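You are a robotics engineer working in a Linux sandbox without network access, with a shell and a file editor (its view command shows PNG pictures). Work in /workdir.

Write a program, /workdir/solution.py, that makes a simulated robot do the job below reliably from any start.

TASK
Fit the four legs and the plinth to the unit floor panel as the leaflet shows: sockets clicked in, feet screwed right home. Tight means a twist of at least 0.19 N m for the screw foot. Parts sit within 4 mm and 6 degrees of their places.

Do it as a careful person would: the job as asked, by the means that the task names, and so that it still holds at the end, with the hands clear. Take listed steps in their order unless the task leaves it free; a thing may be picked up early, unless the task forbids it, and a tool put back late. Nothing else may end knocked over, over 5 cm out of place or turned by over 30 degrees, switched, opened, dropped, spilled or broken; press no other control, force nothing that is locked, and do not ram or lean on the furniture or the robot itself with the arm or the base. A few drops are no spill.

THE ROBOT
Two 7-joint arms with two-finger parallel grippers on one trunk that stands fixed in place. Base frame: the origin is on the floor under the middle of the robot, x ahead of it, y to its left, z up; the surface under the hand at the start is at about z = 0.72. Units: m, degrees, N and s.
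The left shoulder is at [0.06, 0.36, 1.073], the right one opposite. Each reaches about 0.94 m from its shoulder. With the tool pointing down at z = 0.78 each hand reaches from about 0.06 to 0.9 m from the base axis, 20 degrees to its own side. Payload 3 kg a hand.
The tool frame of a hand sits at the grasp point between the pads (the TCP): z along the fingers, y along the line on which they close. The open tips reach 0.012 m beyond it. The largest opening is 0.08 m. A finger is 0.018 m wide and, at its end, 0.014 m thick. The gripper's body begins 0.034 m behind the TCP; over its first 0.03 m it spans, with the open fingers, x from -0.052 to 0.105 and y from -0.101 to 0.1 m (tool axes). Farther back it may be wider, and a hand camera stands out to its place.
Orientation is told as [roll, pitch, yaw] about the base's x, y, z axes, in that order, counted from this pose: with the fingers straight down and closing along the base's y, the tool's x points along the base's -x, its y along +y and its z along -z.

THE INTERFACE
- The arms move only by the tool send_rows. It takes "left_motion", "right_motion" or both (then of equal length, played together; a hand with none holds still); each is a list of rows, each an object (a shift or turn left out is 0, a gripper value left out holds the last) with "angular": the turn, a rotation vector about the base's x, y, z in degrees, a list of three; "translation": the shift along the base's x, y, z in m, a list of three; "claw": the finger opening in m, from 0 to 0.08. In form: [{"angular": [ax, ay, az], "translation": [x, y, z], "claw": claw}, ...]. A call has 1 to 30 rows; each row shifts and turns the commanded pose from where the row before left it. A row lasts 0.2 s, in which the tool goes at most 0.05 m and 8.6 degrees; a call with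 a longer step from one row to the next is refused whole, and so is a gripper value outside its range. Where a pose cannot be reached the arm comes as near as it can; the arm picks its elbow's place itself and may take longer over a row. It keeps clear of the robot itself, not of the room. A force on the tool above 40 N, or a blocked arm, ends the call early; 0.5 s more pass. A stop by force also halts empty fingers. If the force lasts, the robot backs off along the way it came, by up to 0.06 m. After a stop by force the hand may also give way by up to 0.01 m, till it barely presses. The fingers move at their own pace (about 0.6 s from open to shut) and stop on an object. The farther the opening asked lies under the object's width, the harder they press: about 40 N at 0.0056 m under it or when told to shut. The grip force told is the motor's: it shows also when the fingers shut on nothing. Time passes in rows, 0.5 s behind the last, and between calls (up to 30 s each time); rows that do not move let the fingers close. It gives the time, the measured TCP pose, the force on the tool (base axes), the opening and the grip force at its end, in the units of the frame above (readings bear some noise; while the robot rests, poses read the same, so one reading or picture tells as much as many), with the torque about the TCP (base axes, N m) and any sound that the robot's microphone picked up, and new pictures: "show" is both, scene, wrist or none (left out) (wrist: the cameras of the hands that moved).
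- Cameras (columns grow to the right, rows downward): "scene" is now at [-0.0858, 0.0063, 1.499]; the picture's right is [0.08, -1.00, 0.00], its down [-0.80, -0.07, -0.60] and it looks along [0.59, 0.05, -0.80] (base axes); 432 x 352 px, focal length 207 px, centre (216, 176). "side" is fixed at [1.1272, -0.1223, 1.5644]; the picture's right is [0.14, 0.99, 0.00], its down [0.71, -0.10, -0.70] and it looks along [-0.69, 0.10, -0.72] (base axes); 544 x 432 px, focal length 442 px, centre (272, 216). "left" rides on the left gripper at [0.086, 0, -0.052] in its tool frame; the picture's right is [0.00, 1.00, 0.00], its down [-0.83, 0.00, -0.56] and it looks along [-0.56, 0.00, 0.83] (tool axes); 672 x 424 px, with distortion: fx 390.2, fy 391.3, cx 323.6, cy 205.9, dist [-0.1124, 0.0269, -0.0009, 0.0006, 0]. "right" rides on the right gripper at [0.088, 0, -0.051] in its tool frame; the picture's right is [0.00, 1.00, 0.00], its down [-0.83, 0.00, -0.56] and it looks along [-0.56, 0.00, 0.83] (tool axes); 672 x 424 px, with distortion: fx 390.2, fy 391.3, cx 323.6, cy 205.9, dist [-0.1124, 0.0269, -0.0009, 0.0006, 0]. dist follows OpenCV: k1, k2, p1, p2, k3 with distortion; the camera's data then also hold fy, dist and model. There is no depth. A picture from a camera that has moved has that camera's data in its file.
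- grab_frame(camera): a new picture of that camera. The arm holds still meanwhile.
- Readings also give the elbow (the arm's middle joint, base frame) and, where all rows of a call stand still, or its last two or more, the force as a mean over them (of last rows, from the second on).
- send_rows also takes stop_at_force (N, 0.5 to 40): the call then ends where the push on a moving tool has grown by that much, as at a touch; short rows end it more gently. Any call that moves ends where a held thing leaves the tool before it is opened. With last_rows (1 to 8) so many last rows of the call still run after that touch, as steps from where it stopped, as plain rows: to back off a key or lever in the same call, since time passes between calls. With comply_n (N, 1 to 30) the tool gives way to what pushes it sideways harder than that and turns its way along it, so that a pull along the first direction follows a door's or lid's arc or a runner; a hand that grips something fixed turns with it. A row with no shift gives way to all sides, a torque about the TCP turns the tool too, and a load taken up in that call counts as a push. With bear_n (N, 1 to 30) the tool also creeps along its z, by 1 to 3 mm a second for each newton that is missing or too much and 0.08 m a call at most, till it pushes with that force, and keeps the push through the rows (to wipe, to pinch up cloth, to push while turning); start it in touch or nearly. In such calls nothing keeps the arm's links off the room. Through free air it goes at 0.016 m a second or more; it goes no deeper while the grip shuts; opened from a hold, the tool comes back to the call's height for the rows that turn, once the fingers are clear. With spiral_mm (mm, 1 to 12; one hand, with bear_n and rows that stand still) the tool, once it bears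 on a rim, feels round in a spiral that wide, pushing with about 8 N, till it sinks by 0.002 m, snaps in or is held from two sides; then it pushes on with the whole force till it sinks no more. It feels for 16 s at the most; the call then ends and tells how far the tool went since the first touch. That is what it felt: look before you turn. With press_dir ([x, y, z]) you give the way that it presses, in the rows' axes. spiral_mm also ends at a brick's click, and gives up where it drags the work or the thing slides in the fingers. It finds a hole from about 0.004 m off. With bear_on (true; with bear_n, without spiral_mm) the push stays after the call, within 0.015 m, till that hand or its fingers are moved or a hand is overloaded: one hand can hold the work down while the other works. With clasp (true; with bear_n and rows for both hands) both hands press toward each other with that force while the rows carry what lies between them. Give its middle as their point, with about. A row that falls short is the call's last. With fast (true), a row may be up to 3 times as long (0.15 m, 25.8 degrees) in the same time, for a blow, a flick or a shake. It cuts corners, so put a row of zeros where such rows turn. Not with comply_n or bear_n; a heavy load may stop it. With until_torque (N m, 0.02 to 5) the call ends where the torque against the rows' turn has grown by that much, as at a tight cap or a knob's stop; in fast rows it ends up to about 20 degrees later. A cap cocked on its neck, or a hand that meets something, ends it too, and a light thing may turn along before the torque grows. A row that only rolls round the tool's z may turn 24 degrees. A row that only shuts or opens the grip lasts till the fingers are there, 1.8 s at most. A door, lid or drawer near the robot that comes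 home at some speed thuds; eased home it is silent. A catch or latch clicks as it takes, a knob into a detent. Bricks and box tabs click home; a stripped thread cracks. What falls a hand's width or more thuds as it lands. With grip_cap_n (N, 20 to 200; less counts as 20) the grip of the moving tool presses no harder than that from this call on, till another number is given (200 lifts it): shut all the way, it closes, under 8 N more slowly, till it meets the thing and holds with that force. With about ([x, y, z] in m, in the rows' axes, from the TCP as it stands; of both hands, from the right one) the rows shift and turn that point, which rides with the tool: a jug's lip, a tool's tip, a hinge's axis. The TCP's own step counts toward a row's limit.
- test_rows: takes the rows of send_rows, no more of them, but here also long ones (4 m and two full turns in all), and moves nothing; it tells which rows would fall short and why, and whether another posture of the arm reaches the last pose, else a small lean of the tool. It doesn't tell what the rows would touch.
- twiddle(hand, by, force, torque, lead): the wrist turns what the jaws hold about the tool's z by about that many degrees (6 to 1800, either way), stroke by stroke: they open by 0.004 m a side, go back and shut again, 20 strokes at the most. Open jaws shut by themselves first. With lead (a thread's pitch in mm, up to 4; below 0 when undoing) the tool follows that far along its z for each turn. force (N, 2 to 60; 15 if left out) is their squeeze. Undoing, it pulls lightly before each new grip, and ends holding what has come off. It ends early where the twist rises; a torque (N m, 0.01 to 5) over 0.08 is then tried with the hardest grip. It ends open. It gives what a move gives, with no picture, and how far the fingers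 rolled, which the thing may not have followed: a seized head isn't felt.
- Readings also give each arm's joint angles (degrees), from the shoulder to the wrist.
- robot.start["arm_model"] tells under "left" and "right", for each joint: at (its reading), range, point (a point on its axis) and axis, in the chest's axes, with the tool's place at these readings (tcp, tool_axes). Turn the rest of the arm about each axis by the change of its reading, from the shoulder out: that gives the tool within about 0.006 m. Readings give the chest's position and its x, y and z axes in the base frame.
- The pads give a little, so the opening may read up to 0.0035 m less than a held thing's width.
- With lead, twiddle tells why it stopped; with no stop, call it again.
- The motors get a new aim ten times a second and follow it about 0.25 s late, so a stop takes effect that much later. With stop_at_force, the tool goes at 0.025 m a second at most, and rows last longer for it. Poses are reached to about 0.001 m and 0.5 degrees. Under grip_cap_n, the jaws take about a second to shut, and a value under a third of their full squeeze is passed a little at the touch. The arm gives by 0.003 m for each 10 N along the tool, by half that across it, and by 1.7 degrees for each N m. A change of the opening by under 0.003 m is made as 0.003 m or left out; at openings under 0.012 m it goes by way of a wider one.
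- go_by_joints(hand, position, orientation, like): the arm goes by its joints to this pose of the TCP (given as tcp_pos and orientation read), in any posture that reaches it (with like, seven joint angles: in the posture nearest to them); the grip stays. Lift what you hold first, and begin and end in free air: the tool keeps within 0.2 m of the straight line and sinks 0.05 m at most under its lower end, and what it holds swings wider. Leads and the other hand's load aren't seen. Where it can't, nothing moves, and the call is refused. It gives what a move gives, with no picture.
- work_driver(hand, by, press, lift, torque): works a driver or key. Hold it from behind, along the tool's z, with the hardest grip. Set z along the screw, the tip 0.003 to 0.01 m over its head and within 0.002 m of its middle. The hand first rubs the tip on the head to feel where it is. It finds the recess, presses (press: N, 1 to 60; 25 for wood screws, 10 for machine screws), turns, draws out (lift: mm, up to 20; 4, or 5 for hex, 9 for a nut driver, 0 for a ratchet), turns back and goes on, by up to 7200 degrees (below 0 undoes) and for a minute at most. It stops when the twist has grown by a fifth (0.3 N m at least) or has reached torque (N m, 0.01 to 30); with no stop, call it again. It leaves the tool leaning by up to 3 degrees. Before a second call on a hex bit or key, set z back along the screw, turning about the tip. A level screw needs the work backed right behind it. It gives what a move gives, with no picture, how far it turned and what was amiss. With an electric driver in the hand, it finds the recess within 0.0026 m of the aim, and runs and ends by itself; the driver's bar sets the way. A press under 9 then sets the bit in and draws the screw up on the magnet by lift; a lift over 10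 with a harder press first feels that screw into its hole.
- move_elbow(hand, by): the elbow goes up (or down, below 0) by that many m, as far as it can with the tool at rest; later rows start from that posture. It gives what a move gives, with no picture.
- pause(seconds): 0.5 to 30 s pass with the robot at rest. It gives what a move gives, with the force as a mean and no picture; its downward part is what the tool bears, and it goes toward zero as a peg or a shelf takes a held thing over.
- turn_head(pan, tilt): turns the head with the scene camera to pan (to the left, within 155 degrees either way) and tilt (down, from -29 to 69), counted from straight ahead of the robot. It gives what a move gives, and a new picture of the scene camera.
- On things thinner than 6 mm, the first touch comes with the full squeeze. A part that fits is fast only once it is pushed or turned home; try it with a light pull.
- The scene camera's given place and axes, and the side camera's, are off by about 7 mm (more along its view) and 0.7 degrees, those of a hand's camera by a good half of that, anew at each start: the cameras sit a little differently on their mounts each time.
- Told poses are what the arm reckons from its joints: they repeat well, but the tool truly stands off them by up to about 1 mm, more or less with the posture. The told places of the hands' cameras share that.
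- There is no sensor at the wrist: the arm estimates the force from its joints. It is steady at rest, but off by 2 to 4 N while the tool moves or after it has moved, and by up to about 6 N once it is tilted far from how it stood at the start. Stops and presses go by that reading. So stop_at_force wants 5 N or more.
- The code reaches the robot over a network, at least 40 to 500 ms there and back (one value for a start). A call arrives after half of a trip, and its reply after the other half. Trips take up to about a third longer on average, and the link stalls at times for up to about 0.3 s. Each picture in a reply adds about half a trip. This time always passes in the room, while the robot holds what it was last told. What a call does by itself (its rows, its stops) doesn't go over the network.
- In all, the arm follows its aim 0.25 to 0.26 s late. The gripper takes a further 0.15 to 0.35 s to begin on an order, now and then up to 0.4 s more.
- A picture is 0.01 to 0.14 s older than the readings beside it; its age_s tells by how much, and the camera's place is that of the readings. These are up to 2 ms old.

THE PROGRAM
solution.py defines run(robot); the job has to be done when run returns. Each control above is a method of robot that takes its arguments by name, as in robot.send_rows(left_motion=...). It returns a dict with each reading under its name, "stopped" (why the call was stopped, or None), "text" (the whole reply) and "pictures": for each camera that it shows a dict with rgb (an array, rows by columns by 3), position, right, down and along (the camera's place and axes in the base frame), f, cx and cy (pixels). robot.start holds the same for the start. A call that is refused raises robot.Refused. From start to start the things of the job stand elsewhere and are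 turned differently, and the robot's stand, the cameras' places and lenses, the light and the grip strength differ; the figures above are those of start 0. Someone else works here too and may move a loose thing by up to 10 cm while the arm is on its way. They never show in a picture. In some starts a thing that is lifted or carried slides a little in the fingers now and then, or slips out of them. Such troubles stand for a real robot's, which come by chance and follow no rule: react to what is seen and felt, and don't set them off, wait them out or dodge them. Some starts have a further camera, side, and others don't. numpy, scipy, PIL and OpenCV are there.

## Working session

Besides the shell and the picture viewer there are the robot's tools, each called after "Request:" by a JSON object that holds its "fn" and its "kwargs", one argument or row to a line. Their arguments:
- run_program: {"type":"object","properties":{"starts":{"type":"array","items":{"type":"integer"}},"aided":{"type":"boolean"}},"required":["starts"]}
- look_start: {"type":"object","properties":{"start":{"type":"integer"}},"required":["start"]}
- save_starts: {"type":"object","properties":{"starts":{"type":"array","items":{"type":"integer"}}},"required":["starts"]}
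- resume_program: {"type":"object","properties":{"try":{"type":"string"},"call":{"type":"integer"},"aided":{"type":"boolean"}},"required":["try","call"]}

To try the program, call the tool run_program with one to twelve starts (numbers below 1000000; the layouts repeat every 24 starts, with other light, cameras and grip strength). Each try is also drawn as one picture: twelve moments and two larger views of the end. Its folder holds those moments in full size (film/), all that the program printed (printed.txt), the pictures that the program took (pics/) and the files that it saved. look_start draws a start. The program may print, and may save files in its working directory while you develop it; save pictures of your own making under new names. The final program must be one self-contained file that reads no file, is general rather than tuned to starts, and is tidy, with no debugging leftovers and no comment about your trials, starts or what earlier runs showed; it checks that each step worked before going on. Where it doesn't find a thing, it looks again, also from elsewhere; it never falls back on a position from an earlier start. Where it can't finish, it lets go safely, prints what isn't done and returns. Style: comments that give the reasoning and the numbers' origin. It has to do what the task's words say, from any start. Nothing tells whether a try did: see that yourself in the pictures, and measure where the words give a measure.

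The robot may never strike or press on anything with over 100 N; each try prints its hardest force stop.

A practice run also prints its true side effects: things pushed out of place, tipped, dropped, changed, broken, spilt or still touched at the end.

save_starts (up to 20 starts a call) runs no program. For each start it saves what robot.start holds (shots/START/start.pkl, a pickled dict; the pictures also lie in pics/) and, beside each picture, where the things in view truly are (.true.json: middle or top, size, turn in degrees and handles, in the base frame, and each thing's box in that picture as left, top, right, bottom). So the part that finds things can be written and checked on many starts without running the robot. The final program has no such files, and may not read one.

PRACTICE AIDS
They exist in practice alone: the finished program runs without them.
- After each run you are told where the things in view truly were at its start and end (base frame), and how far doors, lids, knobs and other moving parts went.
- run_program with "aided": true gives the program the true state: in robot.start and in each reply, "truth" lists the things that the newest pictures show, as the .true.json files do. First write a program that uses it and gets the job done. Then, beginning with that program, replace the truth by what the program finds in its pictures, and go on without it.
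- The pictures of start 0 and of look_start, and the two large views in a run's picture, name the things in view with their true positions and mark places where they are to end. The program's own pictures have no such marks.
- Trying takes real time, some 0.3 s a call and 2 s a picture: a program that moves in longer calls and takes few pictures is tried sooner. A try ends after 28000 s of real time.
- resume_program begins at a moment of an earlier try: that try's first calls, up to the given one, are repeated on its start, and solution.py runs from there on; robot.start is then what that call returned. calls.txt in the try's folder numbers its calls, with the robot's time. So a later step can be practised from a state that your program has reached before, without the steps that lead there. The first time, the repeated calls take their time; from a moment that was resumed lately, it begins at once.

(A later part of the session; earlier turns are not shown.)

```bash
cd /workdir; cat dev/p4a_seeing.py dev/p4b_bench.py
```

```text
# ---------------------------------------------------------- finding parts

# What each material looks like, as (none, full, full, none) bounds on three measures: brightness against
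# the picture's light surfaces, warmth (log of red over blue) and greenness.  Wood is about (0.7, 0.3, 0.05),
# the table (0.6, 0.05, 0.15), the floor (0.45, 0.05, 0) and the panel (1, 0, 0).
ANY = (-9, -8, 8, 9)
BLACK = ((-9, -8, 0.22, 0.52), (-9, -8, 0.5, 0.8), (-9, -8, 0.07, 0.14))
LOOKS = {
    "socket": BLACK,
    "tube": BLACK,
    "clip": (ANY, (0.55, 1.0, 8, 9), (-0.6, -0.35, 8, 9)),
    "foot": ((0.12, 0.35, 0.8, 1.0), (-0.5, -0.3, 0.0, 0.25), (-0.15, -0.08, 0.04, 0.11)),
    "plinth": ((0.1, 0.25, 8, 9), (-0.5, -0.3, 0.15, 0.3), (-0.15, -0.08, 0.04, 0.11)),
    "leaflet": ((0.3, 0.6, 8, 9), (-0.5, -0.3, 0.15, 0.3), (-0.15, -0.08, 0.05, 0.12)),
}


def likeness(view, kind):
    """How much each pixel looks like the kind of thing, from 0 to 1; NaN behind the hand's own fingers."""
    if kind not in view.likenesses:
        behind = view.draw(view.fingers)
        shanks = view.colours[(cv2.erode(behind, np.ones((13, 13))) > 0) & (view.colours.max(2) < 250)]
        shanks = shanks[shanks.sum(1) >= np.median(shanks.sum(1))]
        # The fingers are neutral grey, so they show the camera's colour cast.
        colours = cv2.GaussianBlur(view.colours, (0, 0), 1) / np.median(unit(shanks), 0)
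        colours /= np.percentile(colours[..., 1], 90)
        red, green, blue = np.log(colours + 0.06).transpose(2, 0, 1)
        measures = colours.mean(2), red - blue, green - (red + blue) / 2
        like = np.prod([np.interp(measure, bounds, (0, 1, 1, 0)) for measure, bounds in zip(measures, LOOKS[kind])], 0)
        like[cv2.dilate(behind, np.ones((7, 7))) > 0] = np.nan
        like[[0, -1]] = like[:, [0, -1]] = np.nan
        view.likenesses[kind] = like.astype(np.float32)
    return view.likenesses[kind]


def contrast(part, poses, views, reach):
    """For each pose, how much more like the part the pictures are just inside its outline than just outside."""
    points, outward = part.shape.outlines
    total = np.zeros(len(poses))
    for view in views:
        eyes = np.einsum("nij,ni->nj", poses[:, :3, :3], view.eye - poses[:, :3, 3]) - part.shape.centre
        nearest = np.argmax(eyes @ DIRECTIONS.T, 1)
        # The step inward stays within the thinnest walls, which are 4 mm.
        probes = np.hstack([points[nearest] - min(reach, 3 * MM) * outward[nearest],
                            points[nearest] + reach * outward[nearest]])
        pixels = view.project(probes @ poses[:, :3, :3].transpose(0, 2, 1) + poses[:, None, :3, 3])
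        inside, outside = np.hsplit(sample(likeness(view, part.kind), pixels), 2)
        total += np.nan_to_num(inside - outside).mean(1)
    return total / len(views)


def climb(part, poses, views, freedom, frame, keep):
    """Improves the most promising poses by ever smaller random steps; returns them, best first."""
    random = np.random.default_rng(0)
    axes = np.kron(np.eye(2), frame[:3, :3])
    for scale in np.geomspace(1, 0.12, 9):
        reach = max(1.5 * MM, scale * max(freedom[:3]))
        steps = (random.normal(size=(len(poses), 14, 6)) * scale * in_radians(freedom)) @ axes.T
        steps[:, 0] = 0
        tried = twist(np.repeat(poses, 14, 0), steps.reshape(-1, 6), part.shape.centre)
        scores = contrast(part, tried, views, reach).reshape(-1, 14)
        order = np.argsort(-scores.max(1))[:max(keep, int(len(poses) * 0.65))]
        poses = tried.reshape(-1, 14, 4, 4)[order, scores[order].argmax(1)]
    return poses[:keep]


def in_radians(freedom):
    return np.r_[freedom[:3], np.radians(freedom[3:])]


def visible_edges(body, view, blockers):
    """The numbers of the body's edge points that the picture shows."""
    shape, eye = body.shape, carry(inverse(body.pose), view.eye)
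    facing = shape.facing(eye)
    shown = np.flatnonzero((facing == 1) | (facing == 2) & shape.sharp)
    shown = shown[view.shows(view.project(carry(body.pose, shape.points[shown])), 8)]
    shown = shown[~shape.hides(shape.points[shown] + 0.3 * MM * unit(eye - shape.points[shown]), eye)]
    for blocker in [view.fingers, *blockers]:
        shown = shown[~blocker.hides(carry(body.pose, shape.points[shown]), view.eye)]
    return shown


def edge_offsets(view, pixels, normals, reach):
    """How many pixels along each normal the picture's nearest clear edge lies, and how clear it is (0 to 1)."""
    steps = np.arange(-reach - 1, reach + 1.01, 0.5)
    line = pixels[:, None] + steps[:, None] * normals[:, None]
    along = normals[:, None, ::-1] * (1.5, -1.5)
    profile = sum(sample(view.colours, line + side * along) for side in (-1, 0, 1)) / 3
    slope = np.linalg.norm(profile[:, 2:] - profile[:, :-2], axis=2)
    rows, steps = np.arange(len(pixels)), steps[1:-1]
    peaks = (slope[:, 1:-1] >= slope[:, :-2]) & (slope[:, 1:-1] >= slope[:, 2:])
    # Black on black shows faintly, so an edge is judged against the brightness round it.
    clearness = np.tanh(slope[:, 1:-1] / (8 + 0.1 * profile[:, 2:-2].mean(2))) ** 2 * peaks
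    best = np.argmax(clearness * np.exp(-(steps[1:-1] / reach) ** 2), 1)
    before, top, after = (slope[rows, best + k] for k in range(3))
    between = 0.25 * (before - after) / np.minimum(before - 2 * top + after, -1e-6)
    return steps[best + 1] + np.clip(between, -0.25, 0.25), clearness[rows, best]


def refine(body, views, blockers, freedom, frame=np.eye(4), reaches=(4, 3, 2, 2)):
    """Draws the body's edges onto those in the pictures.  Returns the share of its edges that are borne out.

    freedom is how far it may be expected to move: three shifts and three turns along the frame's axes.
    """
    axes = np.kron(np.eye(2), frame[:3, :3]) * in_radians(freedom)
    shown = [(view, visible_edges(body, view, blockers)) for view in views]
    shown = [(view, numbers) for view, numbers in shown if len(numbers)]
    if sum(len(numbers) for _, numbers in shown) < 12:
        return 0.0
    moved = np.zeros(6)
    for reach in reaches:
        rows = []
        for view, numbers in shown:
            points = carry(body.pose, body.shape.points[numbers])
            pixels = view.project(points)
            rates = np.stack([view.project(points + 0.1 * MM * axis) - pixels for axis in np.eye(3)], 1) / (0.1 * MM)
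            tangents = np.einsum("ni,nij->nj", body.shape.tangents[numbers] @ body.pose[:3, :3].T, rates)
            normals = unit(tangents)[:, ::-1] * (-1, 1)
            pull = np.einsum("nij,nj->ni", rates, normals)
            rows.append(np.c_[np.c_[pull, np.cross(points - body.centre, pull)] @ axes,
                              np.transpose(edge_offsets(view, pixels, normals, reach))])
        slopes, offsets, clearness = np.split(np.vstack(rows), (6, 7), 1)
        step = np.zeros(6)
        for _ in range(5):
            # Neighbouring edge points err alike, so each counts as a third of a measurement to one pixel.
            weighted = slopes * clearness / 3 / (1 + ((offsets - slopes @ step[:, None]) / (reach / 3)) ** 2)
            step = np.linalg.solve(weighted.T @ slopes + np.eye(6), weighted.T @ offsets[:, 0] - moved)
        moved += step
        body.pose = twist(body.pose, axes @ step, body.shape.centre)
    return float(np.mean(clearness * np.exp(-((offsets - slopes @ step[:, None]) / 1.2) ** 2)))


def filling(part, views, blockers):
    """How much the pictures look like the part where they should show it."""
    values = []
    for view in views:
        points = carry(part.pose, part.shape.filling)
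        for blocker in blockers:
            points = points[~blocker.hides(points, view.eye)]
        if len(points):
            values.extend(sample(likeness(view, part.kind), view.project(points)[None])[0])
    return float(np.nanmean(values)) if np.isfinite(values).sum() > 10 else np.nan


def showing(views, point):
    """The pictures that have the point in plain view."""
    return [view for view in views
            if view.shows(view.project(point), 25) and not view.fingers.hides(point[None], view.eye)[0]]


LOOSE = (5 * MM, 5 * MM, 5 * MM, 12, 12, 12)
SNUG = (2 * MM, 2 * MM, 2 * MM, 3, 3, 3)
CONVINCING = 0.33   # a right fit bears out over half of its edges and is filled; a chance one comes to about 0.2


def quality(part, views, blockers, freedom=SNUG, frame=np.eye(4), **options):
    """Refines the part's pose, and rates the fit from 0 to 1."""
    return refine(part, views, blockers, freedom, frame, **options) * np.nan_to_num(filling(part, views, blockers))


def best_fit(part, poses, views, blockers, freedom=LOOSE, frame=np.eye(4), keep=3):
    """Moves the part to the best fit near any of the poses, and returns the fit's quality."""
    fits = []
    for pose in climb(part, np.array(poses), views, freedom, frame, keep):
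        part.pose = pose
        fits.append((quality(part, views, blockers, freedom, frame), part.pose))
    rating, part.pose = max(fits, key=lambda fit: fit[0])
    return rating


def search(kind, middle, views, blockers):
    """The best fit of a part that lies any way up about the point, as (quality, part)."""
    part = Part(kind, np.eye(4))
    poses = np.tile(np.eye(4), (2500, 1, 1))
    poses[:, :3, :3] = Rotation.random(len(poses), 0).as_matrix()
    poses[:, :3, 3] = middle - poses[:, :3, :3] @ part.shape.filling.mean(0)
    promising = np.argsort(-contrast(part, poses, views, 6 * MM))[:60]
    if best_fit(part, poses[promising], views, blockers, keep=6) < CONVINCING / 2:
        return 0.0, part
    return polish(part, views, blockers), part


def polish(part, views, blockers):
    """Gets a fit out of a false minimum, such as a tube slid along itself, by starting again all round it."""
    offers = [part.pose @ shift(z=step * MM) for step in (0, -16, -8, 8, 16)]
    offers += [part.pose @ turn(Z, degrees) for degrees in (45, 90, 180, 270)]
    offers += [twist(part.pose, np.r_[0, 0, 0, sign * axis], part.shape.centre)
               for sign in (-0.2, 0.2) for axis in part.pose[:3, :3].T]
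    fits = []
    for part.pose in offers:
        fits.append((quality(part, views, blockers, LOOSE), part.pose))
    part.pose = max(fits, key=lambda fit: fit[0])[1]
    return quality(part, views, blockers)


def unexplained(kind, views, scene):
    """Middles of the lumps of space that look like the kind in all pictures and are no known thing; largest first."""
    cell = 6 * MM
    grid = np.stack(np.mgrid[-0.21:0.42:cell, -0.62:0.51:cell, TABLE + 4 * MM:0.11:cell], -1)
    points = carry(scene.bench, grid.reshape(-1, 3)).astype(np.float32)
    seen, total = np.zeros((2, len(points)))
    for view in views:
        like = likeness(view, kind).copy()
        for part in scene.parts:
            like[cv2.dilate(view.draw(part), np.ones((5, 5))) > 0] = np.nan
        values = sample(like, view.project(points).reshape(len(grid), -1, 2)).ravel()
        seen += np.isfinite(values)
        total += np.nan_to_num(values)
    solid = np.flatnonzero((seen >= 2) & (total > 0.7 * seen))
    for body in scene.bodies():
        solid = solid[body.shape.distance(carry(inverse(body.pose), points[solid])) > 2 * MM]
    # Space that few pictures vouch for may be a chance line-up of different things.
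    points, weights = points[solid], (total[solid] - 1) ** 2
    while len(points) >= 15:
        tree = cKDTree(points)
        some = points[::max(1, len(points) // 2000)]
        middle = some[np.argmax([weights[near].sum() for near in tree.query_ball_point(some, 15 * MM)])]
        for _ in range(4):
            near = tree.query_ball_point(middle, SHAPES[kind].radius)
            middle = np.average(points[near], 0, weights[near])
        yield middle
        points, weights = np.delete(points, near, 0), np.delete(weights, near)


def take_stock(scene, views):
    """Brings the scene's loose parts up to date with new pictures."""
    def accept(rating, part):
        if rating > CONVINCING and all(part.clearance(other) > -4 * MM for other in scene.parts):
            part.views = showing(views, part.centre)
            scene.parts.append(part)

    for part in [part for part in scene.parts if not part.fitted and len(showing(views, part.centre)) >= 2]:
        scene.parts.remove(part)
        accept(quality(part, showing(views, part.centre), scene.bodies()), part)
    for kind in ("plinth", "tube", "socket", "foot"):
        for part in (Part(kind, scene.bench @ slot) for slot in SLOTS[kind]):
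            if scene.missing(kind) and len(showing(views, part.centre)) >= 2:
                accept(quality(part, showing(views, part.centre), scene.bodies()), part)
    for kind in ("clip", "socket", "tube", "foot"):
        for middle in itertools.islice(unexplained(kind, views, scene), 8 if scene.missing(kind) else 0):
            if len(showing(views, middle)) >= 2:
                accept(*search(kind, middle, showing(views, middle), scene.bodies()))
            if not scene.missing(kind):
                break


def find_upright(scene, kind, views, middle, reach):
    """The best fit of a big thing that stands within reach of a pose, turned by up to 25 degrees."""
    thing = Part(kind, middle)
    steps = np.random.default_rng(0).uniform(-1, 1, (1500, 6)) * in_radians((reach, reach, 0, 0, 0, 25))
    poses = twist(np.tile(middle, (len(steps), 1, 1)), steps, thing.shape.centre)
    promising = np.argsort(-contrast(thing, poses, views, 15 * MM))[:20]
    return best_fit(thing, poses[promising], views, scene.bodies(), (15 * MM, 15 * MM, 0, 0, 0, 4)), thing


# ------------------------------------------------- the panel and the cameras

def find_panel(view):
    """The panel's rough pose, from the scene picture laid flat and matched to a sketch of the jig."""
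    cell = 6 * MM
    xs, ys = np.arange(-0.3, 1.5, cell), np.arange(-0.9, 1.0, cell)
    plan = np.stack(np.meshgrid(xs, ys, [PANEL_TOP], indexing="ij"), -1)[:, :, 0]
    flat = sample(view.colours, view.project(plan))
    reach = np.arange(-80, 81) * cell
    around = np.stack(np.meshgrid(reach, reach, [0.0], indexing="ij"), -1)[:, :, 0]
    matches = []
    for yaw in range(-90, 90, 3):
        x, y, _ = np.abs(carry(turn(Z, -yaw), around) / MM).transpose(2, 0, 1)
        # White panel on a wooden board on a green table; the racks' ends are left out.
        sketch = np.select([((x < 132) & (y < 230))[..., None], (x < 170)[..., None]],
                           [(1.0, 1.0, 1.0), (0.9, 0.8, 0.6)], (0.55, 0.68, 0.5)).astype(np.float32)
        counts = ((x < 205) & (y < 275)).astype(np.float32)
        match = np.nan_to_num(cv2.matchTemplate(flat, sketch, cv2.TM_CCOEFF_NORMED, mask=counts), posinf=0, neginf=0)
        i, j = np.unravel_index(match.argmax(), match.shape)
        matches.append((match[i, j], yaw, plan[i + 80, j + 80]))
    quality, yaw, middle = max(matches, key=lambda match: match[0])
    if quality < 0.5:
        return None

    def stripe(pose):
        """The bluest line along the edge that the pose takes for the front."""
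        band = np.stack(np.meshgrid(np.arange(-100, 101, 5), np.arange(-250, -200, 3), [0]), -1)[:, :, 0] * MM
        colours = sample(view.colours, view.project(carry(pose, band)))
        return (colours[..., 2] - colours[..., 0]).mean(1).max()

    return max((at(middle, turn(Z, yaw + half)) for half in (0, 180)), key=stripe)


def dark_spots(view):
    """The middles of small, round, dark spots on a bright ground."""
    grey = view.colours[..., 2]
    ground = cv2.morphologyEx(cv2.GaussianBlur(grey, (0, 0), 1), cv2.MORPH_CLOSE, np.ones((31, 31), np.uint8))
    depth = 1 - grey / np.maximum(ground, 1)
    labels, _ = ndimage.label((depth > 0.25) & (ground > 0.6 * np.percentile(grey, 95)))
    spots = []
    for label, (rows, columns) in enumerate(ndimage.find_objects(labels), 1):
        height, width = rows.stop - rows.start, columns.stop - columns.start
        area = np.sum(labels[rows, columns] == label)
        if not (25 < area < 600 and area > 0.6 * width * height and max(width, height) < 2 * min(width, height)):
            continue
        # Counting only up to a shallow depth keeps a lit wall of the hole from pulling the middle aside.
        weights = np.clip((depth - 0.12) / 0.25, 0, 1) * cv2.dilate(np.uint8(labels == label), np.ones((5, 5)))
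        spots.append(ndimage.center_of_mass(weights)[::-1])
    spots = np.reshape(spots, (-1, 2))
    return spots[view.shows(spots, 12)]


def pair_up(expected, spots, slack):
    """Rows of (hole, spot), under the common shift of up to slack pixels that pairs the most of them."""
    apart = spots[None] - expected[:, None]
    best, best_worth = np.zeros((0, 2), int), 1.0
    for common in apart[np.linalg.norm(apart, axis=2) < slack]:
        pairs = np.argwhere(np.linalg.norm(apart - common, axis=2) < 3 + slack / 5)
        worth = len(pairs) - np.linalg.norm(common) / slack
        if worth > best_worth:
            best, best_worth = pairs, worth
    return best


def calibrate(views, bench):
    """How a hand camera sits on its mount, and where the panel is: whatever best explains the holes seen."""
    spots = [dark_spots(view) for view in views]

    def unpack(values):
        return twist(np.eye(4), values[:6], np.zeros(3)), twist(bench, np.insert(values[6:], 3, (0, 0)), np.zeros(3))

    def expected(values):
        mount, panel = unpack(values)
        return [view.project(carry(panel, HOLES), view.told @ mount) for view in views]

    def misses(values, pairings):
        return np.concatenate([(holes[pairs[:, 0]] - seen[pairs[:, 1]]).ravel()
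                               for holes, seen, pairs in zip(expected(values), spots, pairings)])

    values = np.zeros(10)
    for slack in (60, 8):
        pairings = [pair_up(holes, seen, slack) for holes, seen in zip(expected(values), spots)]
        if sum(len(pairs) >= 3 for pairs in pairings) < 5:
            return None
        fit = least_squares(misses, values, args=(pairings,), loss="cauchy", f_scale=slack / 12, x_scale=MM)
        values = fit.x
    return unpack(values) if np.median(np.abs(fit.fun)) < 1 else None
```

```bash
cd /workdir; cat dev/p5_kin.py dev/p6_arm.py dev/p7_plan.py
```

```text
# ------------------------------------------------------------- kinematics

def spin(axis, radians, vectors):
    """The vectors turned about one axis, each by its own angle."""
    along = (vectors @ axis)[..., None] * axis
    return (along + np.cos(radians)[..., None] * (vectors - along)
            + np.sin(radians)[..., None] * np.cross(axis, vectors))


def swing(axis, start, end):
    """The angle about the axis that takes start to end."""
    return np.arctan2(np.cross(start, end) @ axis, np.sum(start * end, -1) - (start @ axis) * (end @ axis))


def two_swings(outer, inner, start, end):
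    """Both pairs of angles that take start to end, about inner and then about outer.

    The two axes meet at a right angle.  The pairs lie along a new first axis; NaN where there is none.
    """
    a, b = end @ outer, start @ inner
    rest = np.sum(start * start, -1) - a * a - b * b
    across = np.multiply.outer([1, -1], np.sqrt(np.where(rest > -1e-9, np.abs(rest), np.nan)))
    between = a[..., None] * outer + b[..., None] * inner + across[..., None] * np.cross(outer, inner)
    return swing(outer, between, end), swing(inner, start, between)


class Kinematics:
    """One arm, from the robot's own model of its joints.

    Joints 1 to 3 meet at the shoulder and joints 5 and 6 at the wrist, so for a
    chosen joint 7 the six others follow in closed form.
    """

    def __init__(self, start, hand):
        model = start["arm_model"][hand]
        chest = shift(*start["chest position"])
        chest[:3, :3] = np.transpose(start["chest axes"])
        self.zero = np.array(model["at"], float)
        self.low, self.high = np.transpose(model["range"])
        self.points = carry(chest, model["point"])
        self.axes = unit(np.array(model["axis"]) @ chest[:3, :3].T)
        self.tool = shift(*model["tcp"])
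        self.tool[:3, :3] = Rotation.from_matrix(np.transpose(model["tool_axes"])).as_matrix()
        self.tool = chest @ self.tool
        self.shoulder, self.elbow, self.wrist = self.points[[1, 3, 5]]

    def link(self, joints, count=7):
        """How the link behind the first count joints has moved from the model's posture."""
        moved = np.eye(4)
        for point, axis, change in list(zip(self.points, self.axes, joints - self.zero))[:count]:
            step = turn(axis, change)
            moved = moved @ at(point - step[:3, :3] @ point, step)
        return moved

    def tool_pose(self, joints):
        return self.link(joints) @ self.tool

    def forearm(self, joints):
        """Points along the forearm, from the elbow to the wrist."""
        return np.linspace(*carry(self.link(joints, 4), [self.elbow, self.wrist]), 7)

    def postures(self, pose, margin=4.0):
        """Joint angles, one row each, that reach the pose with margin degrees left at every joint."""
        w = self.axes
        last = np.radians(np.arange(self.low[6], self.high[6], 3.0) - self.zero[6])
        motion = pose @ inverse(self.tool)
        # The shoulder as the wrist sees it, which joints 1 to 3 do not change.
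        seen = spin(w[6], last, carry(inverse(motion), self.shoulder) - self.points[6]) + self.points[6] - self.wrist
        upper, lower = self.shoulder - self.elbow, self.wrist - self.elbow
        a, b = np.linalg.norm(upper), np.linalg.norm(lower)
        cosine = (a * a + b * b - np.sum(seen * seen, 1)) / (2 * a * b)
        last, seen, cosine = (v[np.abs(cosine) < 1] for v in (last, seen, cosine))
        opening = swing(w[3], upper, lower)
        bend = np.sign(opening) * np.arccos(cosine) - opening
        fifth, sixth = two_swings(w[4], w[5], seen, spin(w[3], -bend, upper) - lower)

        def by_shoulder(vector):
            for axis, radians in ((w[3], bend), (w[4], fifth), (w[5], sixth), (w[6], last)):
                vector = spin(axis, -radians, vector)
            return vector @ motion[:3, :3].T

        first, second = two_swings(w[0], w[1], w[2], by_shoulder(w[2]))
        third = swing(w[2], w[1], spin(w[1], -second, spin(w[0], -first, by_shoulder(w[1]))))
        changes = np.stack(np.broadcast_arrays(first, second, third, bend, fifth, sixth, last), -1)
        joints = (np.degrees(changes).reshape(-1, 7) + self.zero - self.low) % 360 + self.low
        return joints[np.all((joints > self.low + margin) & (joints < self.high - margin), 1)]


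# ------------------------------------------------------------------- arms

ROW = 0.2           # s
BRISK = 0.10        # m/s, away from things
GENTLE = 0.025      # m/s; the arm stops 0.25 s late and yields 3.3 N/mm, so a touch gains about 20 N at most
SPARE = 20 * MM     # the room that a move by joints leaves round everything


def awkwardness(joints, kinematics):
    """Low for postures with the elbow up, the forearm untwisted and all joints far from their stops."""
    room = np.minimum(joints - kinematics.low, kinematics.high - joints)
    return (joints[..., 2] / 70) ** 2 + (joints[..., 4] / 110) ** 2 + np.sum(np.maximum(0, 1 - room / 30) ** 2, -1)


class Arm:
    """One arm with its hand and camera: its readings, its moves, and the part that it holds."""

    def __init__(self, robot, hand, scene):
        self.robot, self.hand, self.scene = robot, hand, scene
        self.kinematics = Kinematics(robot.start, hand)
        self.load = self.hold = None        # the part in the fingers, and its pose in the tool frame
        self.note(robot.start)
        self.camera = inverse(self.pose) @ View(robot.start["pictures"][hand]).told
        self.mount = np.eye(4)
        self.bench = None                   # the panel's pose by this arm's own reckoning
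        # Beside its own shoulder and well above the bench, the hand is out of the other's way and of sight.
        shoulder = self.kinematics.shoulder
        self.side = np.sign(shoulder[1])
        self.rest = at(shoulder + (0.29, 0.17 * self.side, 0.03), tool_axes())

    def note(self, reply):
        self.pose = at(reply[f"{self.hand}_tcp_pos"], tool_axes(*reply[f"{self.hand}_orientation"]))
        self.joints = np.array(reply[f"{self.hand}_joint angles"], float)
        self.opening = reply[f"{self.hand}_grip_width"]
        if self.load:
            self.load.pose = self.pose @ self.hold
        return reply

    # -- what is possible

    def posture(self, pose, like=None):
        """The easiest joint angles for a pose, or those nearest to like; None if it is out of reach."""
        options = self.kinematics.postures(pose)
        if not len(options):
            return None
        cost = awkwardness(options, self.kinematics)
        if like is None:
            return options[np.argmin(cost + np.sum(((options - self.joints) / 400) ** 2, 1))]
        nearest = options[np.argmin(0.05 * cost + np.sum(((options - like) / 60) ** 2, 1))]
        return nearest if np.abs(nearest - like).max() < 60 else None

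    def clearance(self, pose, joints, opening, but=(), load=None):
        """The narrowest gap between this arm (with a load, as shape and hold) and the things around it."""
        own = [Body(HAND, pose), fingers(pose, opening)] + ([Body(load[0], pose @ load[1])] if load else [])
        forearm = self.kinematics.forearm(joints)
        others = self.scene.bodies(but) + [Body(HAND, arm.pose) for arm in self.scene.arms if arm is not self]
        return min(min(other.distance(forearm, FOREARM_RADIUS + AMPLE) - FOREARM_RADIUS,
                       *(body.clearance(other) for body in own)) for other in others)

    def room_at(self, joints):
        """The clearance in a posture, with the fingers and their load as they are now."""
        load = (self.load.shape, self.hold) if self.load else None
        return self.clearance(self.kinematics.tool_pose(joints), joints, self.opening, [self.load], load)

    def sweep_is_free(self, start, end, margin):
        """Whether all joints may turn evenly from one posture to the other."""
        steps = np.linspace(start, end, 2 + int(np.abs(end - start).sum() / 6))
        path = np.array([self.kinematics.tool_pose(joints)[:3, 3] for joints in steps])
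        # The robot refuses a path that sinks 0.05 m or strays 0.2 m.
        if path[:, 2].min() < min(path[0, 2], path[-1, 2]) - 0.04:
            return False
        if np.linalg.norm(path - np.linspace(path[0], path[-1], len(path)), axis=1).max() > 0.17:
            return False
        return all(self.room_at(joints) >= margin for joints in steps[1:-1])

    def routes(self, goal):
        """Free ways to a posture, as lists of postures: the straight one, then over ever higher points."""
        def raised(joints):
            pose = self.kinematics.tool_pose(joints)
            inward = unit((self.kinematics.shoulder - pose[:3, 3]) * (1, 1, 0))
            tries = ((self.posture(shift(*(rise * Z + back * inward)) @ pose, joints) for back in (0, 0.6 * rise))
                     for rise in (0.04, 0.09, 0.16))
            return [[]] + [[found] for pair in tries for found in [q for q in pair if q is not None][:1]]

        margin = min(SPARE, 0.7 * self.room_at(self.joints), 0.7 * self.room_at(goal))
        free = functools.cache(lambda a, b: self.sweep_is_free(np.array(a), np.array(b), margin))
        ends = sorted(itertools.product(enumerate(raised(self.joints)), enumerate(raised(goal))),
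                      key=lambda pair: pair[0][0] + pair[1][0])
        halfway = (self.joints + goal) / 2
        upright = self.posture(at(self.kinematics.shoulder + (0.4, -0.15 * self.side, 0.03), tool_axes()))
        for middle in [[]] + raised(halfway)[1:] + [[upright]]:
            for (_, up), (_, down) in ends:
                route = [tuple(joints) for joints in [self.joints] + up + middle + down + [goal]]
                if all(free(*leg) for leg in itertools.pairwise(route)):
                    yield np.array(route[1:])

    # -- moving

    def travel(self, pose, joints=None):
        """Goes through free air to a pose."""
        joints = self.posture(pose) if joints is None else joints
        if joints is None:
            raise Setback(f"the {self.hand} hand cannot reach that far")
        for route in itertools.islice(self.routes(joints), 4):
            try:
                for via in route[:-1]:
                    self.swing_to(self.kinematics.tool_pose(via), via)
                return self.swing_to(pose, joints)
            except self.robot.Refused:
                continue
        raise Setback(f"the {self.hand} hand found no free way")

    def swing_to(self, pose, joints):
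        orientation = Rotation.from_matrix((pose @ inverse(tool_axes()))[:3, :3]).as_euler("xyz", degrees=True)
        reply = self.note(self.robot.go_by_joints(hand=self.hand, position=pose[:3, 3].tolist(),
                                                  orientation=orientation.tolist(), like=joints.tolist()))
        self.check(reply)

    def check(self, reply):
        if reply["stopped"]:
            raise Setback(f"the {self.hand} hand was stopped: {reply['stopped']}")

    def send(self, rows, **options):
        for first in range(0, len(rows), 30):
            reply = self.note(self.robot.send_rows(**{f"{self.hand}_motion": rows[first:first + 30]}, **options))
            if reply["stopped"]:
                break
        return reply

    def glide(self, pose, speed, **options):
        """Goes straight to a pose.  Counting from the measured pose takes up what the arm lagged before."""
        distance, degrees = gap(self.pose, pose)
        count = 1 + int(max(distance / (speed * ROW), degrees / 5))
        row = {"translation": ((pose - self.pose)[:3, 3] / count).tolist(),
               "angular": (turn_between(self.pose, pose) / count).tolist()}
        return self.send([row] * count, **options)

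    def claw(self, opening, **options):
        return self.send([{"claw": float(np.clip(opening, 0, 0.08))}], **options)

    def park(self):
        if gap(self.pose, self.rest)[0] > 0.02:
            self.travel(self.rest)

    # -- looking

    def picture(self):
        view = View(self.robot.grab_frame(camera=self.hand)["pictures"][self.hand], self.mount)
        view.fingers = fingers(view.told @ inverse(self.camera), self.opening)
        return view

    def look(self, target, distance, roll, pitch, yaw):
        """A picture with the target in its middle, or None if the hand cannot get there.

        The yaw counts from the line from the shoulder to the target.  Where that is too far, the hand
        leans outward along that line, which brings the wrist nearer.
        """
        outward = target - self.kinematics.shoulder
        bearing = turn(Z, np.degrees(np.arctan2(outward[1], outward[0])))
        for lean in (0, 10, 20, 30, -15):
            axes = bearing @ turn(Y, -lean) @ tool_axes(roll, pitch, yaw)
            pose = at(target - carry(axes @ self.camera @ self.mount, distance * Z), axes)
            joints = self.posture(pose)
            if joints is not None and self.room_at(joints) >= SPARE and next(self.routes(joints), None) is not None:
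                self.travel(pose, joints)
                return self.picture()
        return None


# ------------------------------------------------------------------ grips

Grip = collections.namedtuple("Grip", "pose width cost")    # the tool's pose in the part's frame
Reach = collections.namedtuple("Reach", "cost opening behind above")    # the last two are postures
Plan = collections.namedtuple("Plan", "cost arm part grip source target")

STAND_OFF = 70 * MM     # from this far behind a grip, the part is in the middle of the hand camera's picture
LIFT = 50 * MM          # clears the deepest rack, the feet's (28 mm)
# How far above its place a part first meets what takes it: peg length, collar depth, the tube above
# the collar, stem length, and the height of a clip's tab.
ENTRY = {"socket": 12 * MM, "tube": 24 * MM, "clip": 88 * MM, "foot": 28 * MM, "plinth": 19 * MM}
HOVER = 28 * MM         # above that, the part is measured in the hand


def grip_choices(kind):
    """Rows of (turn about the part's z, lean about the closing line, x and z of the TCP, width, cost); mm."""
    all_round = range(0, 360, 15)
    for lean in range(-165, 181, 15):
        cos, sin = np.abs([np.cos(np.radians(lean)), np.sin(np.radians(lean))])
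        corner = 12 * cos + 9 * sin     # how far the fingertips reach beyond the TCP, along the part's z
        if kind == "socket":
            # By the collar, just clear of the flange; across its short way only beside the ribs.
            yield from ((about, lean, 0, 19.5 + corner, 39.8, 0) for about in (90, 270))
            yield from ((about, lean, x, 19.5 + corner, 39.8, 2) for about in (0, 180) for x in (-17, -13, 13, 17))
            if abs(lean) > 90:
                yield from ((about, lean, 0, 14.6, 55.4, 3) for about in (0, 180))     # upside down: by the flange
        elif kind == "tube":
            yield from ((about, lean, 0, 88, 27, 0) for about in all_round if abs(lean) <= 75)
            yield from ((about, lean, 0, 25, 27.6, 0) for about in all_round[::6] if abs(lean) > 60)
        elif kind == "clip" and abs(lean) <= 90:
            # Far enough out for the palm (19 mm thick, 34 mm behind the TCP) to pass beside the tube.
            out = max(0, 18 + 19 * cos - 34 * sin) * np.sign(lean) * (abs(lean) >= 30)
            yield from ((about, lean, out, 3.5 + corner, 37.6, 0) for about in (0, 180))
            yield from ((about, lean, 0, 3.5 + corner, 56.5, 1) for about in (90, 270))
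        elif kind == "foot":
            by_disc = abs(lean) <= 90
            yield from ((about, lean, 0, 46, 55, 0) if by_disc else (about, lean, 0, 26 - corner, 17.8, 1)
                        for about in all_round)
        elif kind == "plinth" and abs(lean) <= 45:
            yield from ((about, lean, 0, 114, 16, 0) for about in (0, 180))


@functools.cache
def grips(kind):
    """All ways to hold a kind of part in which only the pads touch it."""
    part, found = Body(SHAPES[kind], np.eye(4)), []
    # Holding a part nearer the fingertips costs more; it is for where there is no room for a full grip.
    for (about, lean, x, z, width, cost), back in itertools.product(grip_choices(kind), (0, 4, 8)):
        pose = turn(Z, about) @ at((x * MM, 0, z * MM), tool_axes(pitch=lean)) @ shift(z=-back * MM)
        if kind == "clip" and width > 50:
            pose = shift(x=9.5 * MM) @ pose     # midway between the ring's back and the tab
        if kind == "foot" and back:
            continue
        if fingers(pose, (width + 4) * MM).clearance(part) > MM and Body(HAND, pose).clearance(part) > 2 * MM:
            found += [Grip(side @ pose, width * MM, cost + back / 4)
                      for side in (SYMMETRIES[kind] if kind == "clip" else [np.eye(4)])]
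    return found


@functools.cache
def grip_table(kind):
    """The grips' poses, costs, and the corners of the hand's body, counterweight and camera in the part's frame."""
    poses = np.array([grip.pose for grip in grips(kind)])
    corners = np.vstack([solid.corners for solid in HAND.solids[:3]])
    return poses, np.array([grip.cost for grip in grips(kind)]), np.array([carry(pose, corners) for pose in poses])


def lying(kind, tilt):
    """The part tilted about its x, with its lowest point at z = 0 and its middle over the origin."""
    shape, pose = SHAPES[kind], turn(X, tilt)
    return shift(*-carry(pose, shape.centre)[:2], -carry(pose, shape.corners)[:, 2].min()) @ pose


# Tilts at which a part can be set down, each with the tilt at which it then comes to rest: a socket
# on its pegs and the flange's edge or on its side, a foot on its stem or on stem and rim.
RESTS = {"socket": [(24, 24), (50, 24), (105, 105)], "tube": [(0, 0), (90, 90)], "clip": [(0, 0), (180, 180)],
         "foot": [(0, 0), (64, 64), (90, 64)], "plinth": []}
STATIONS = [shift(x * MM, y * MM) for x in (0, -70, 70) for y in (15, -50, 80)]     # between the legs


def strain(arm, kind, poses):
    """Quick lower bounds on the cost of holding a part: a row for each of its poses, a column for each grip.

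    They are low for a hand that points down, and infinite out of reach.
    """
    grip_poses, costs, corners = grip_table(kind)
    poses = np.array(poses)
    tools = poses[:, None] @ grip_poses
    tilt = np.degrees(np.arccos(np.clip(-tools[..., 2, 2], -1, 1)))
    roll = np.degrees(np.arcsin(np.clip(np.abs(tools[..., 2, 1]), 0, 1)))
    # The last joint lies 0.21 m behind the TCP and gets 0.81 m from the shoulder at the most.
    span = np.linalg.norm(tools[..., :3, 3] - 0.21 * tools[..., :3, 2] - arm.kinematics.shoulder, axis=-1)
    # Hardly anywhere is there room for the hand to hang much lower than the part.
    height = (corners @ poses[:, 2, :3].T).min(1) - (SHAPES[kind].corners @ poses[:, 2, :3].T).min(0)
    cost = costs / 2 + (tilt / 35) ** 2 + (roll / 25) ** 2 + np.maximum(0, (span - 0.72) / 0.07) ** 2
    return np.where((tilt < 68) & (roll < 45) & (span < 0.81) & (height.T > -15 * MM), cost, np.inf)


def alike(kind, pose):
    return [pose @ same for same in SYMMETRIES[kind]]


class Planner:
    """Finds the easiest hand and grip to take a part from where it lies to a target, in the scene as it is."""

    def __init__(self, scene):
        self.scene = scene
        self.reaches = {}

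    def reach(self, arm, part, pose, width, rise):
        """How the hand comes to a tool pose and leaves it, along its fingers and straight up; None if it cannot."""
        key = arm, part, np.round(pose, 4).tobytes(), width, rise
        if key not in self.reaches:
            self.reaches[key] = self._reach(arm, part, pose, width, rise)
        return self.reaches[key]

    def _reach(self, arm, part, pose, width, rise):
        joints = arm.posture(pose)
        if joints is None:
            return None
        for opening in (min(width + spare * MM, 0.08) for spare in (22, 10)):
            room = arm.clearance(pose, joints, opening, [part])
            if room > 2.5 * MM:
                break
        else:
            return None
        postures = []
        for end in (pose @ shift(z=-STAND_OFF), shift(z=rise) @ pose):
            postures.append(arm.posture(end, joints))
            if postures[-1] is None or np.abs(postures[-1] - joints).max() > 30:
                return None
            for share in (0.25, 0.5, 1):
                between = pose + share * (end - pose)
                room = min(room, arm.clearance(between, joints + share * (postures[-1] - joints), opening, [part]))
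        if room <= 2.5 * MM:
            return None
        cost = awkwardness(joints, arm.kinematics) + 2 * max(0, 1 - room / (14 * MM)) + (opening < width + 15 * MM)
        return Reach(cost, opening, *postures)

    def transfer(self, sources, target, rise, effort=400):
        """The cheapest plan that takes one of the sources, which are (part, pose), to the target."""
        kind = sources[0][0].kind
        offers, targets = [], alike(kind, target)
        for arm, (part, source) in itertools.product(self.scene.arms, sources):
            bounds = strain(arm, kind, [source]) + strain(arm, kind, targets)
            offers += [(bounds[t, g], arm, part, source, targets[t], grips(kind)[g])
                       for t, g in np.argwhere(np.isfinite(bounds))]
        best, tried = None, len(self.reaches)
        for bound, arm, part, source, target, grip in sorted(offers, key=lambda offer: offer[0]):
            # Once there is a plan, a better one is worth only a little more searching.
            if len(self.reaches) > tried + (effort / 3 if best else effort) or best and bound > best.cost - 0.3:
                break
            take = self.reach(arm, part, source @ grip.pose, grip.width, LIFT)
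            put = take and self.reach(arm, part, target @ grip.pose, grip.width, rise)
            if put and (best is None or bound + take.cost + put.cost < best.cost):
                best = Plan(bound + take.cost + put.cost, arm, part, grip, source, target)
        return best

    def by_the_panel(self, sources, place):
        """A plan that sets a part down on the panel, so that it can be fitted from there or at least lies better."""
        kind, arms = sources[0][0].kind, self.scene.arms
        takes = [[strain(arm, kind, [source])[0] for arm in arms] for _, source in sources]
        fits = [strain(arm, kind, alike(kind, place)).min(0) for arm in arms]
        offers = []
        for station, yaw, (tilt, rest) in itertools.product(STATIONS, range(0, 360, 30), RESTS[kind]):
            down, settled = (self.scene.bench @ station @ turn(Z, yaw) @ lying(kind, a) for a in (tilt, rest))
            puts = [strain(arm, kind, alike(kind, down)).min(0) for arm in arms]
            onward = np.min(np.add(fits, [strain(arm, kind, [settled])[0] for arm in arms]))
            for (part, source), take in zip(sources, takes):
                cost = np.min(np.add(take, puts)) + (tilt != rest) + 10 * np.linalg.norm(station[:3, 3])
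                rights_it = rest < angle(source[:3, 2], Z) - 30
                if np.isfinite(cost) and (np.isfinite(onward) or rights_it):
                    offers.append((cost + min(onward, 50), part, source, down, settled, rights_it))
        plans, fallback = [], None
        for _, part, source, down, settled, rights_it in sorted(offers, key=lambda offer: offer[0])[:200]:
            others = [other for other in self.scene.parts if other is not part]
            if any(Body(part.shape, down).clearance(other) < 25 * MM for other in others):
                continue
            first = self.transfer([(part, source)], down, LIFT, effort=80)
            second = first and self.transfer([(part, settled)], place, ENTRY[kind] + HOVER, effort=80)
            if second:
                plans.append(first._replace(cost=first.cost + second.cost))
            elif rights_it:
                fallback = fallback or first
            if len(plans) == 6:
                break
        return min(plans, key=lambda plan: plan.cost, default=fallback)


def squared_up(part):
    """The part's pose; a round foot is turned about itself so that its y is level and grips can be too."""
    if part.kind != "foot":
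        return part.pose
    return part.pose @ turn(Z, np.degrees(np.arctan2(part.pose[2, 1], part.pose[2, 0])))
```

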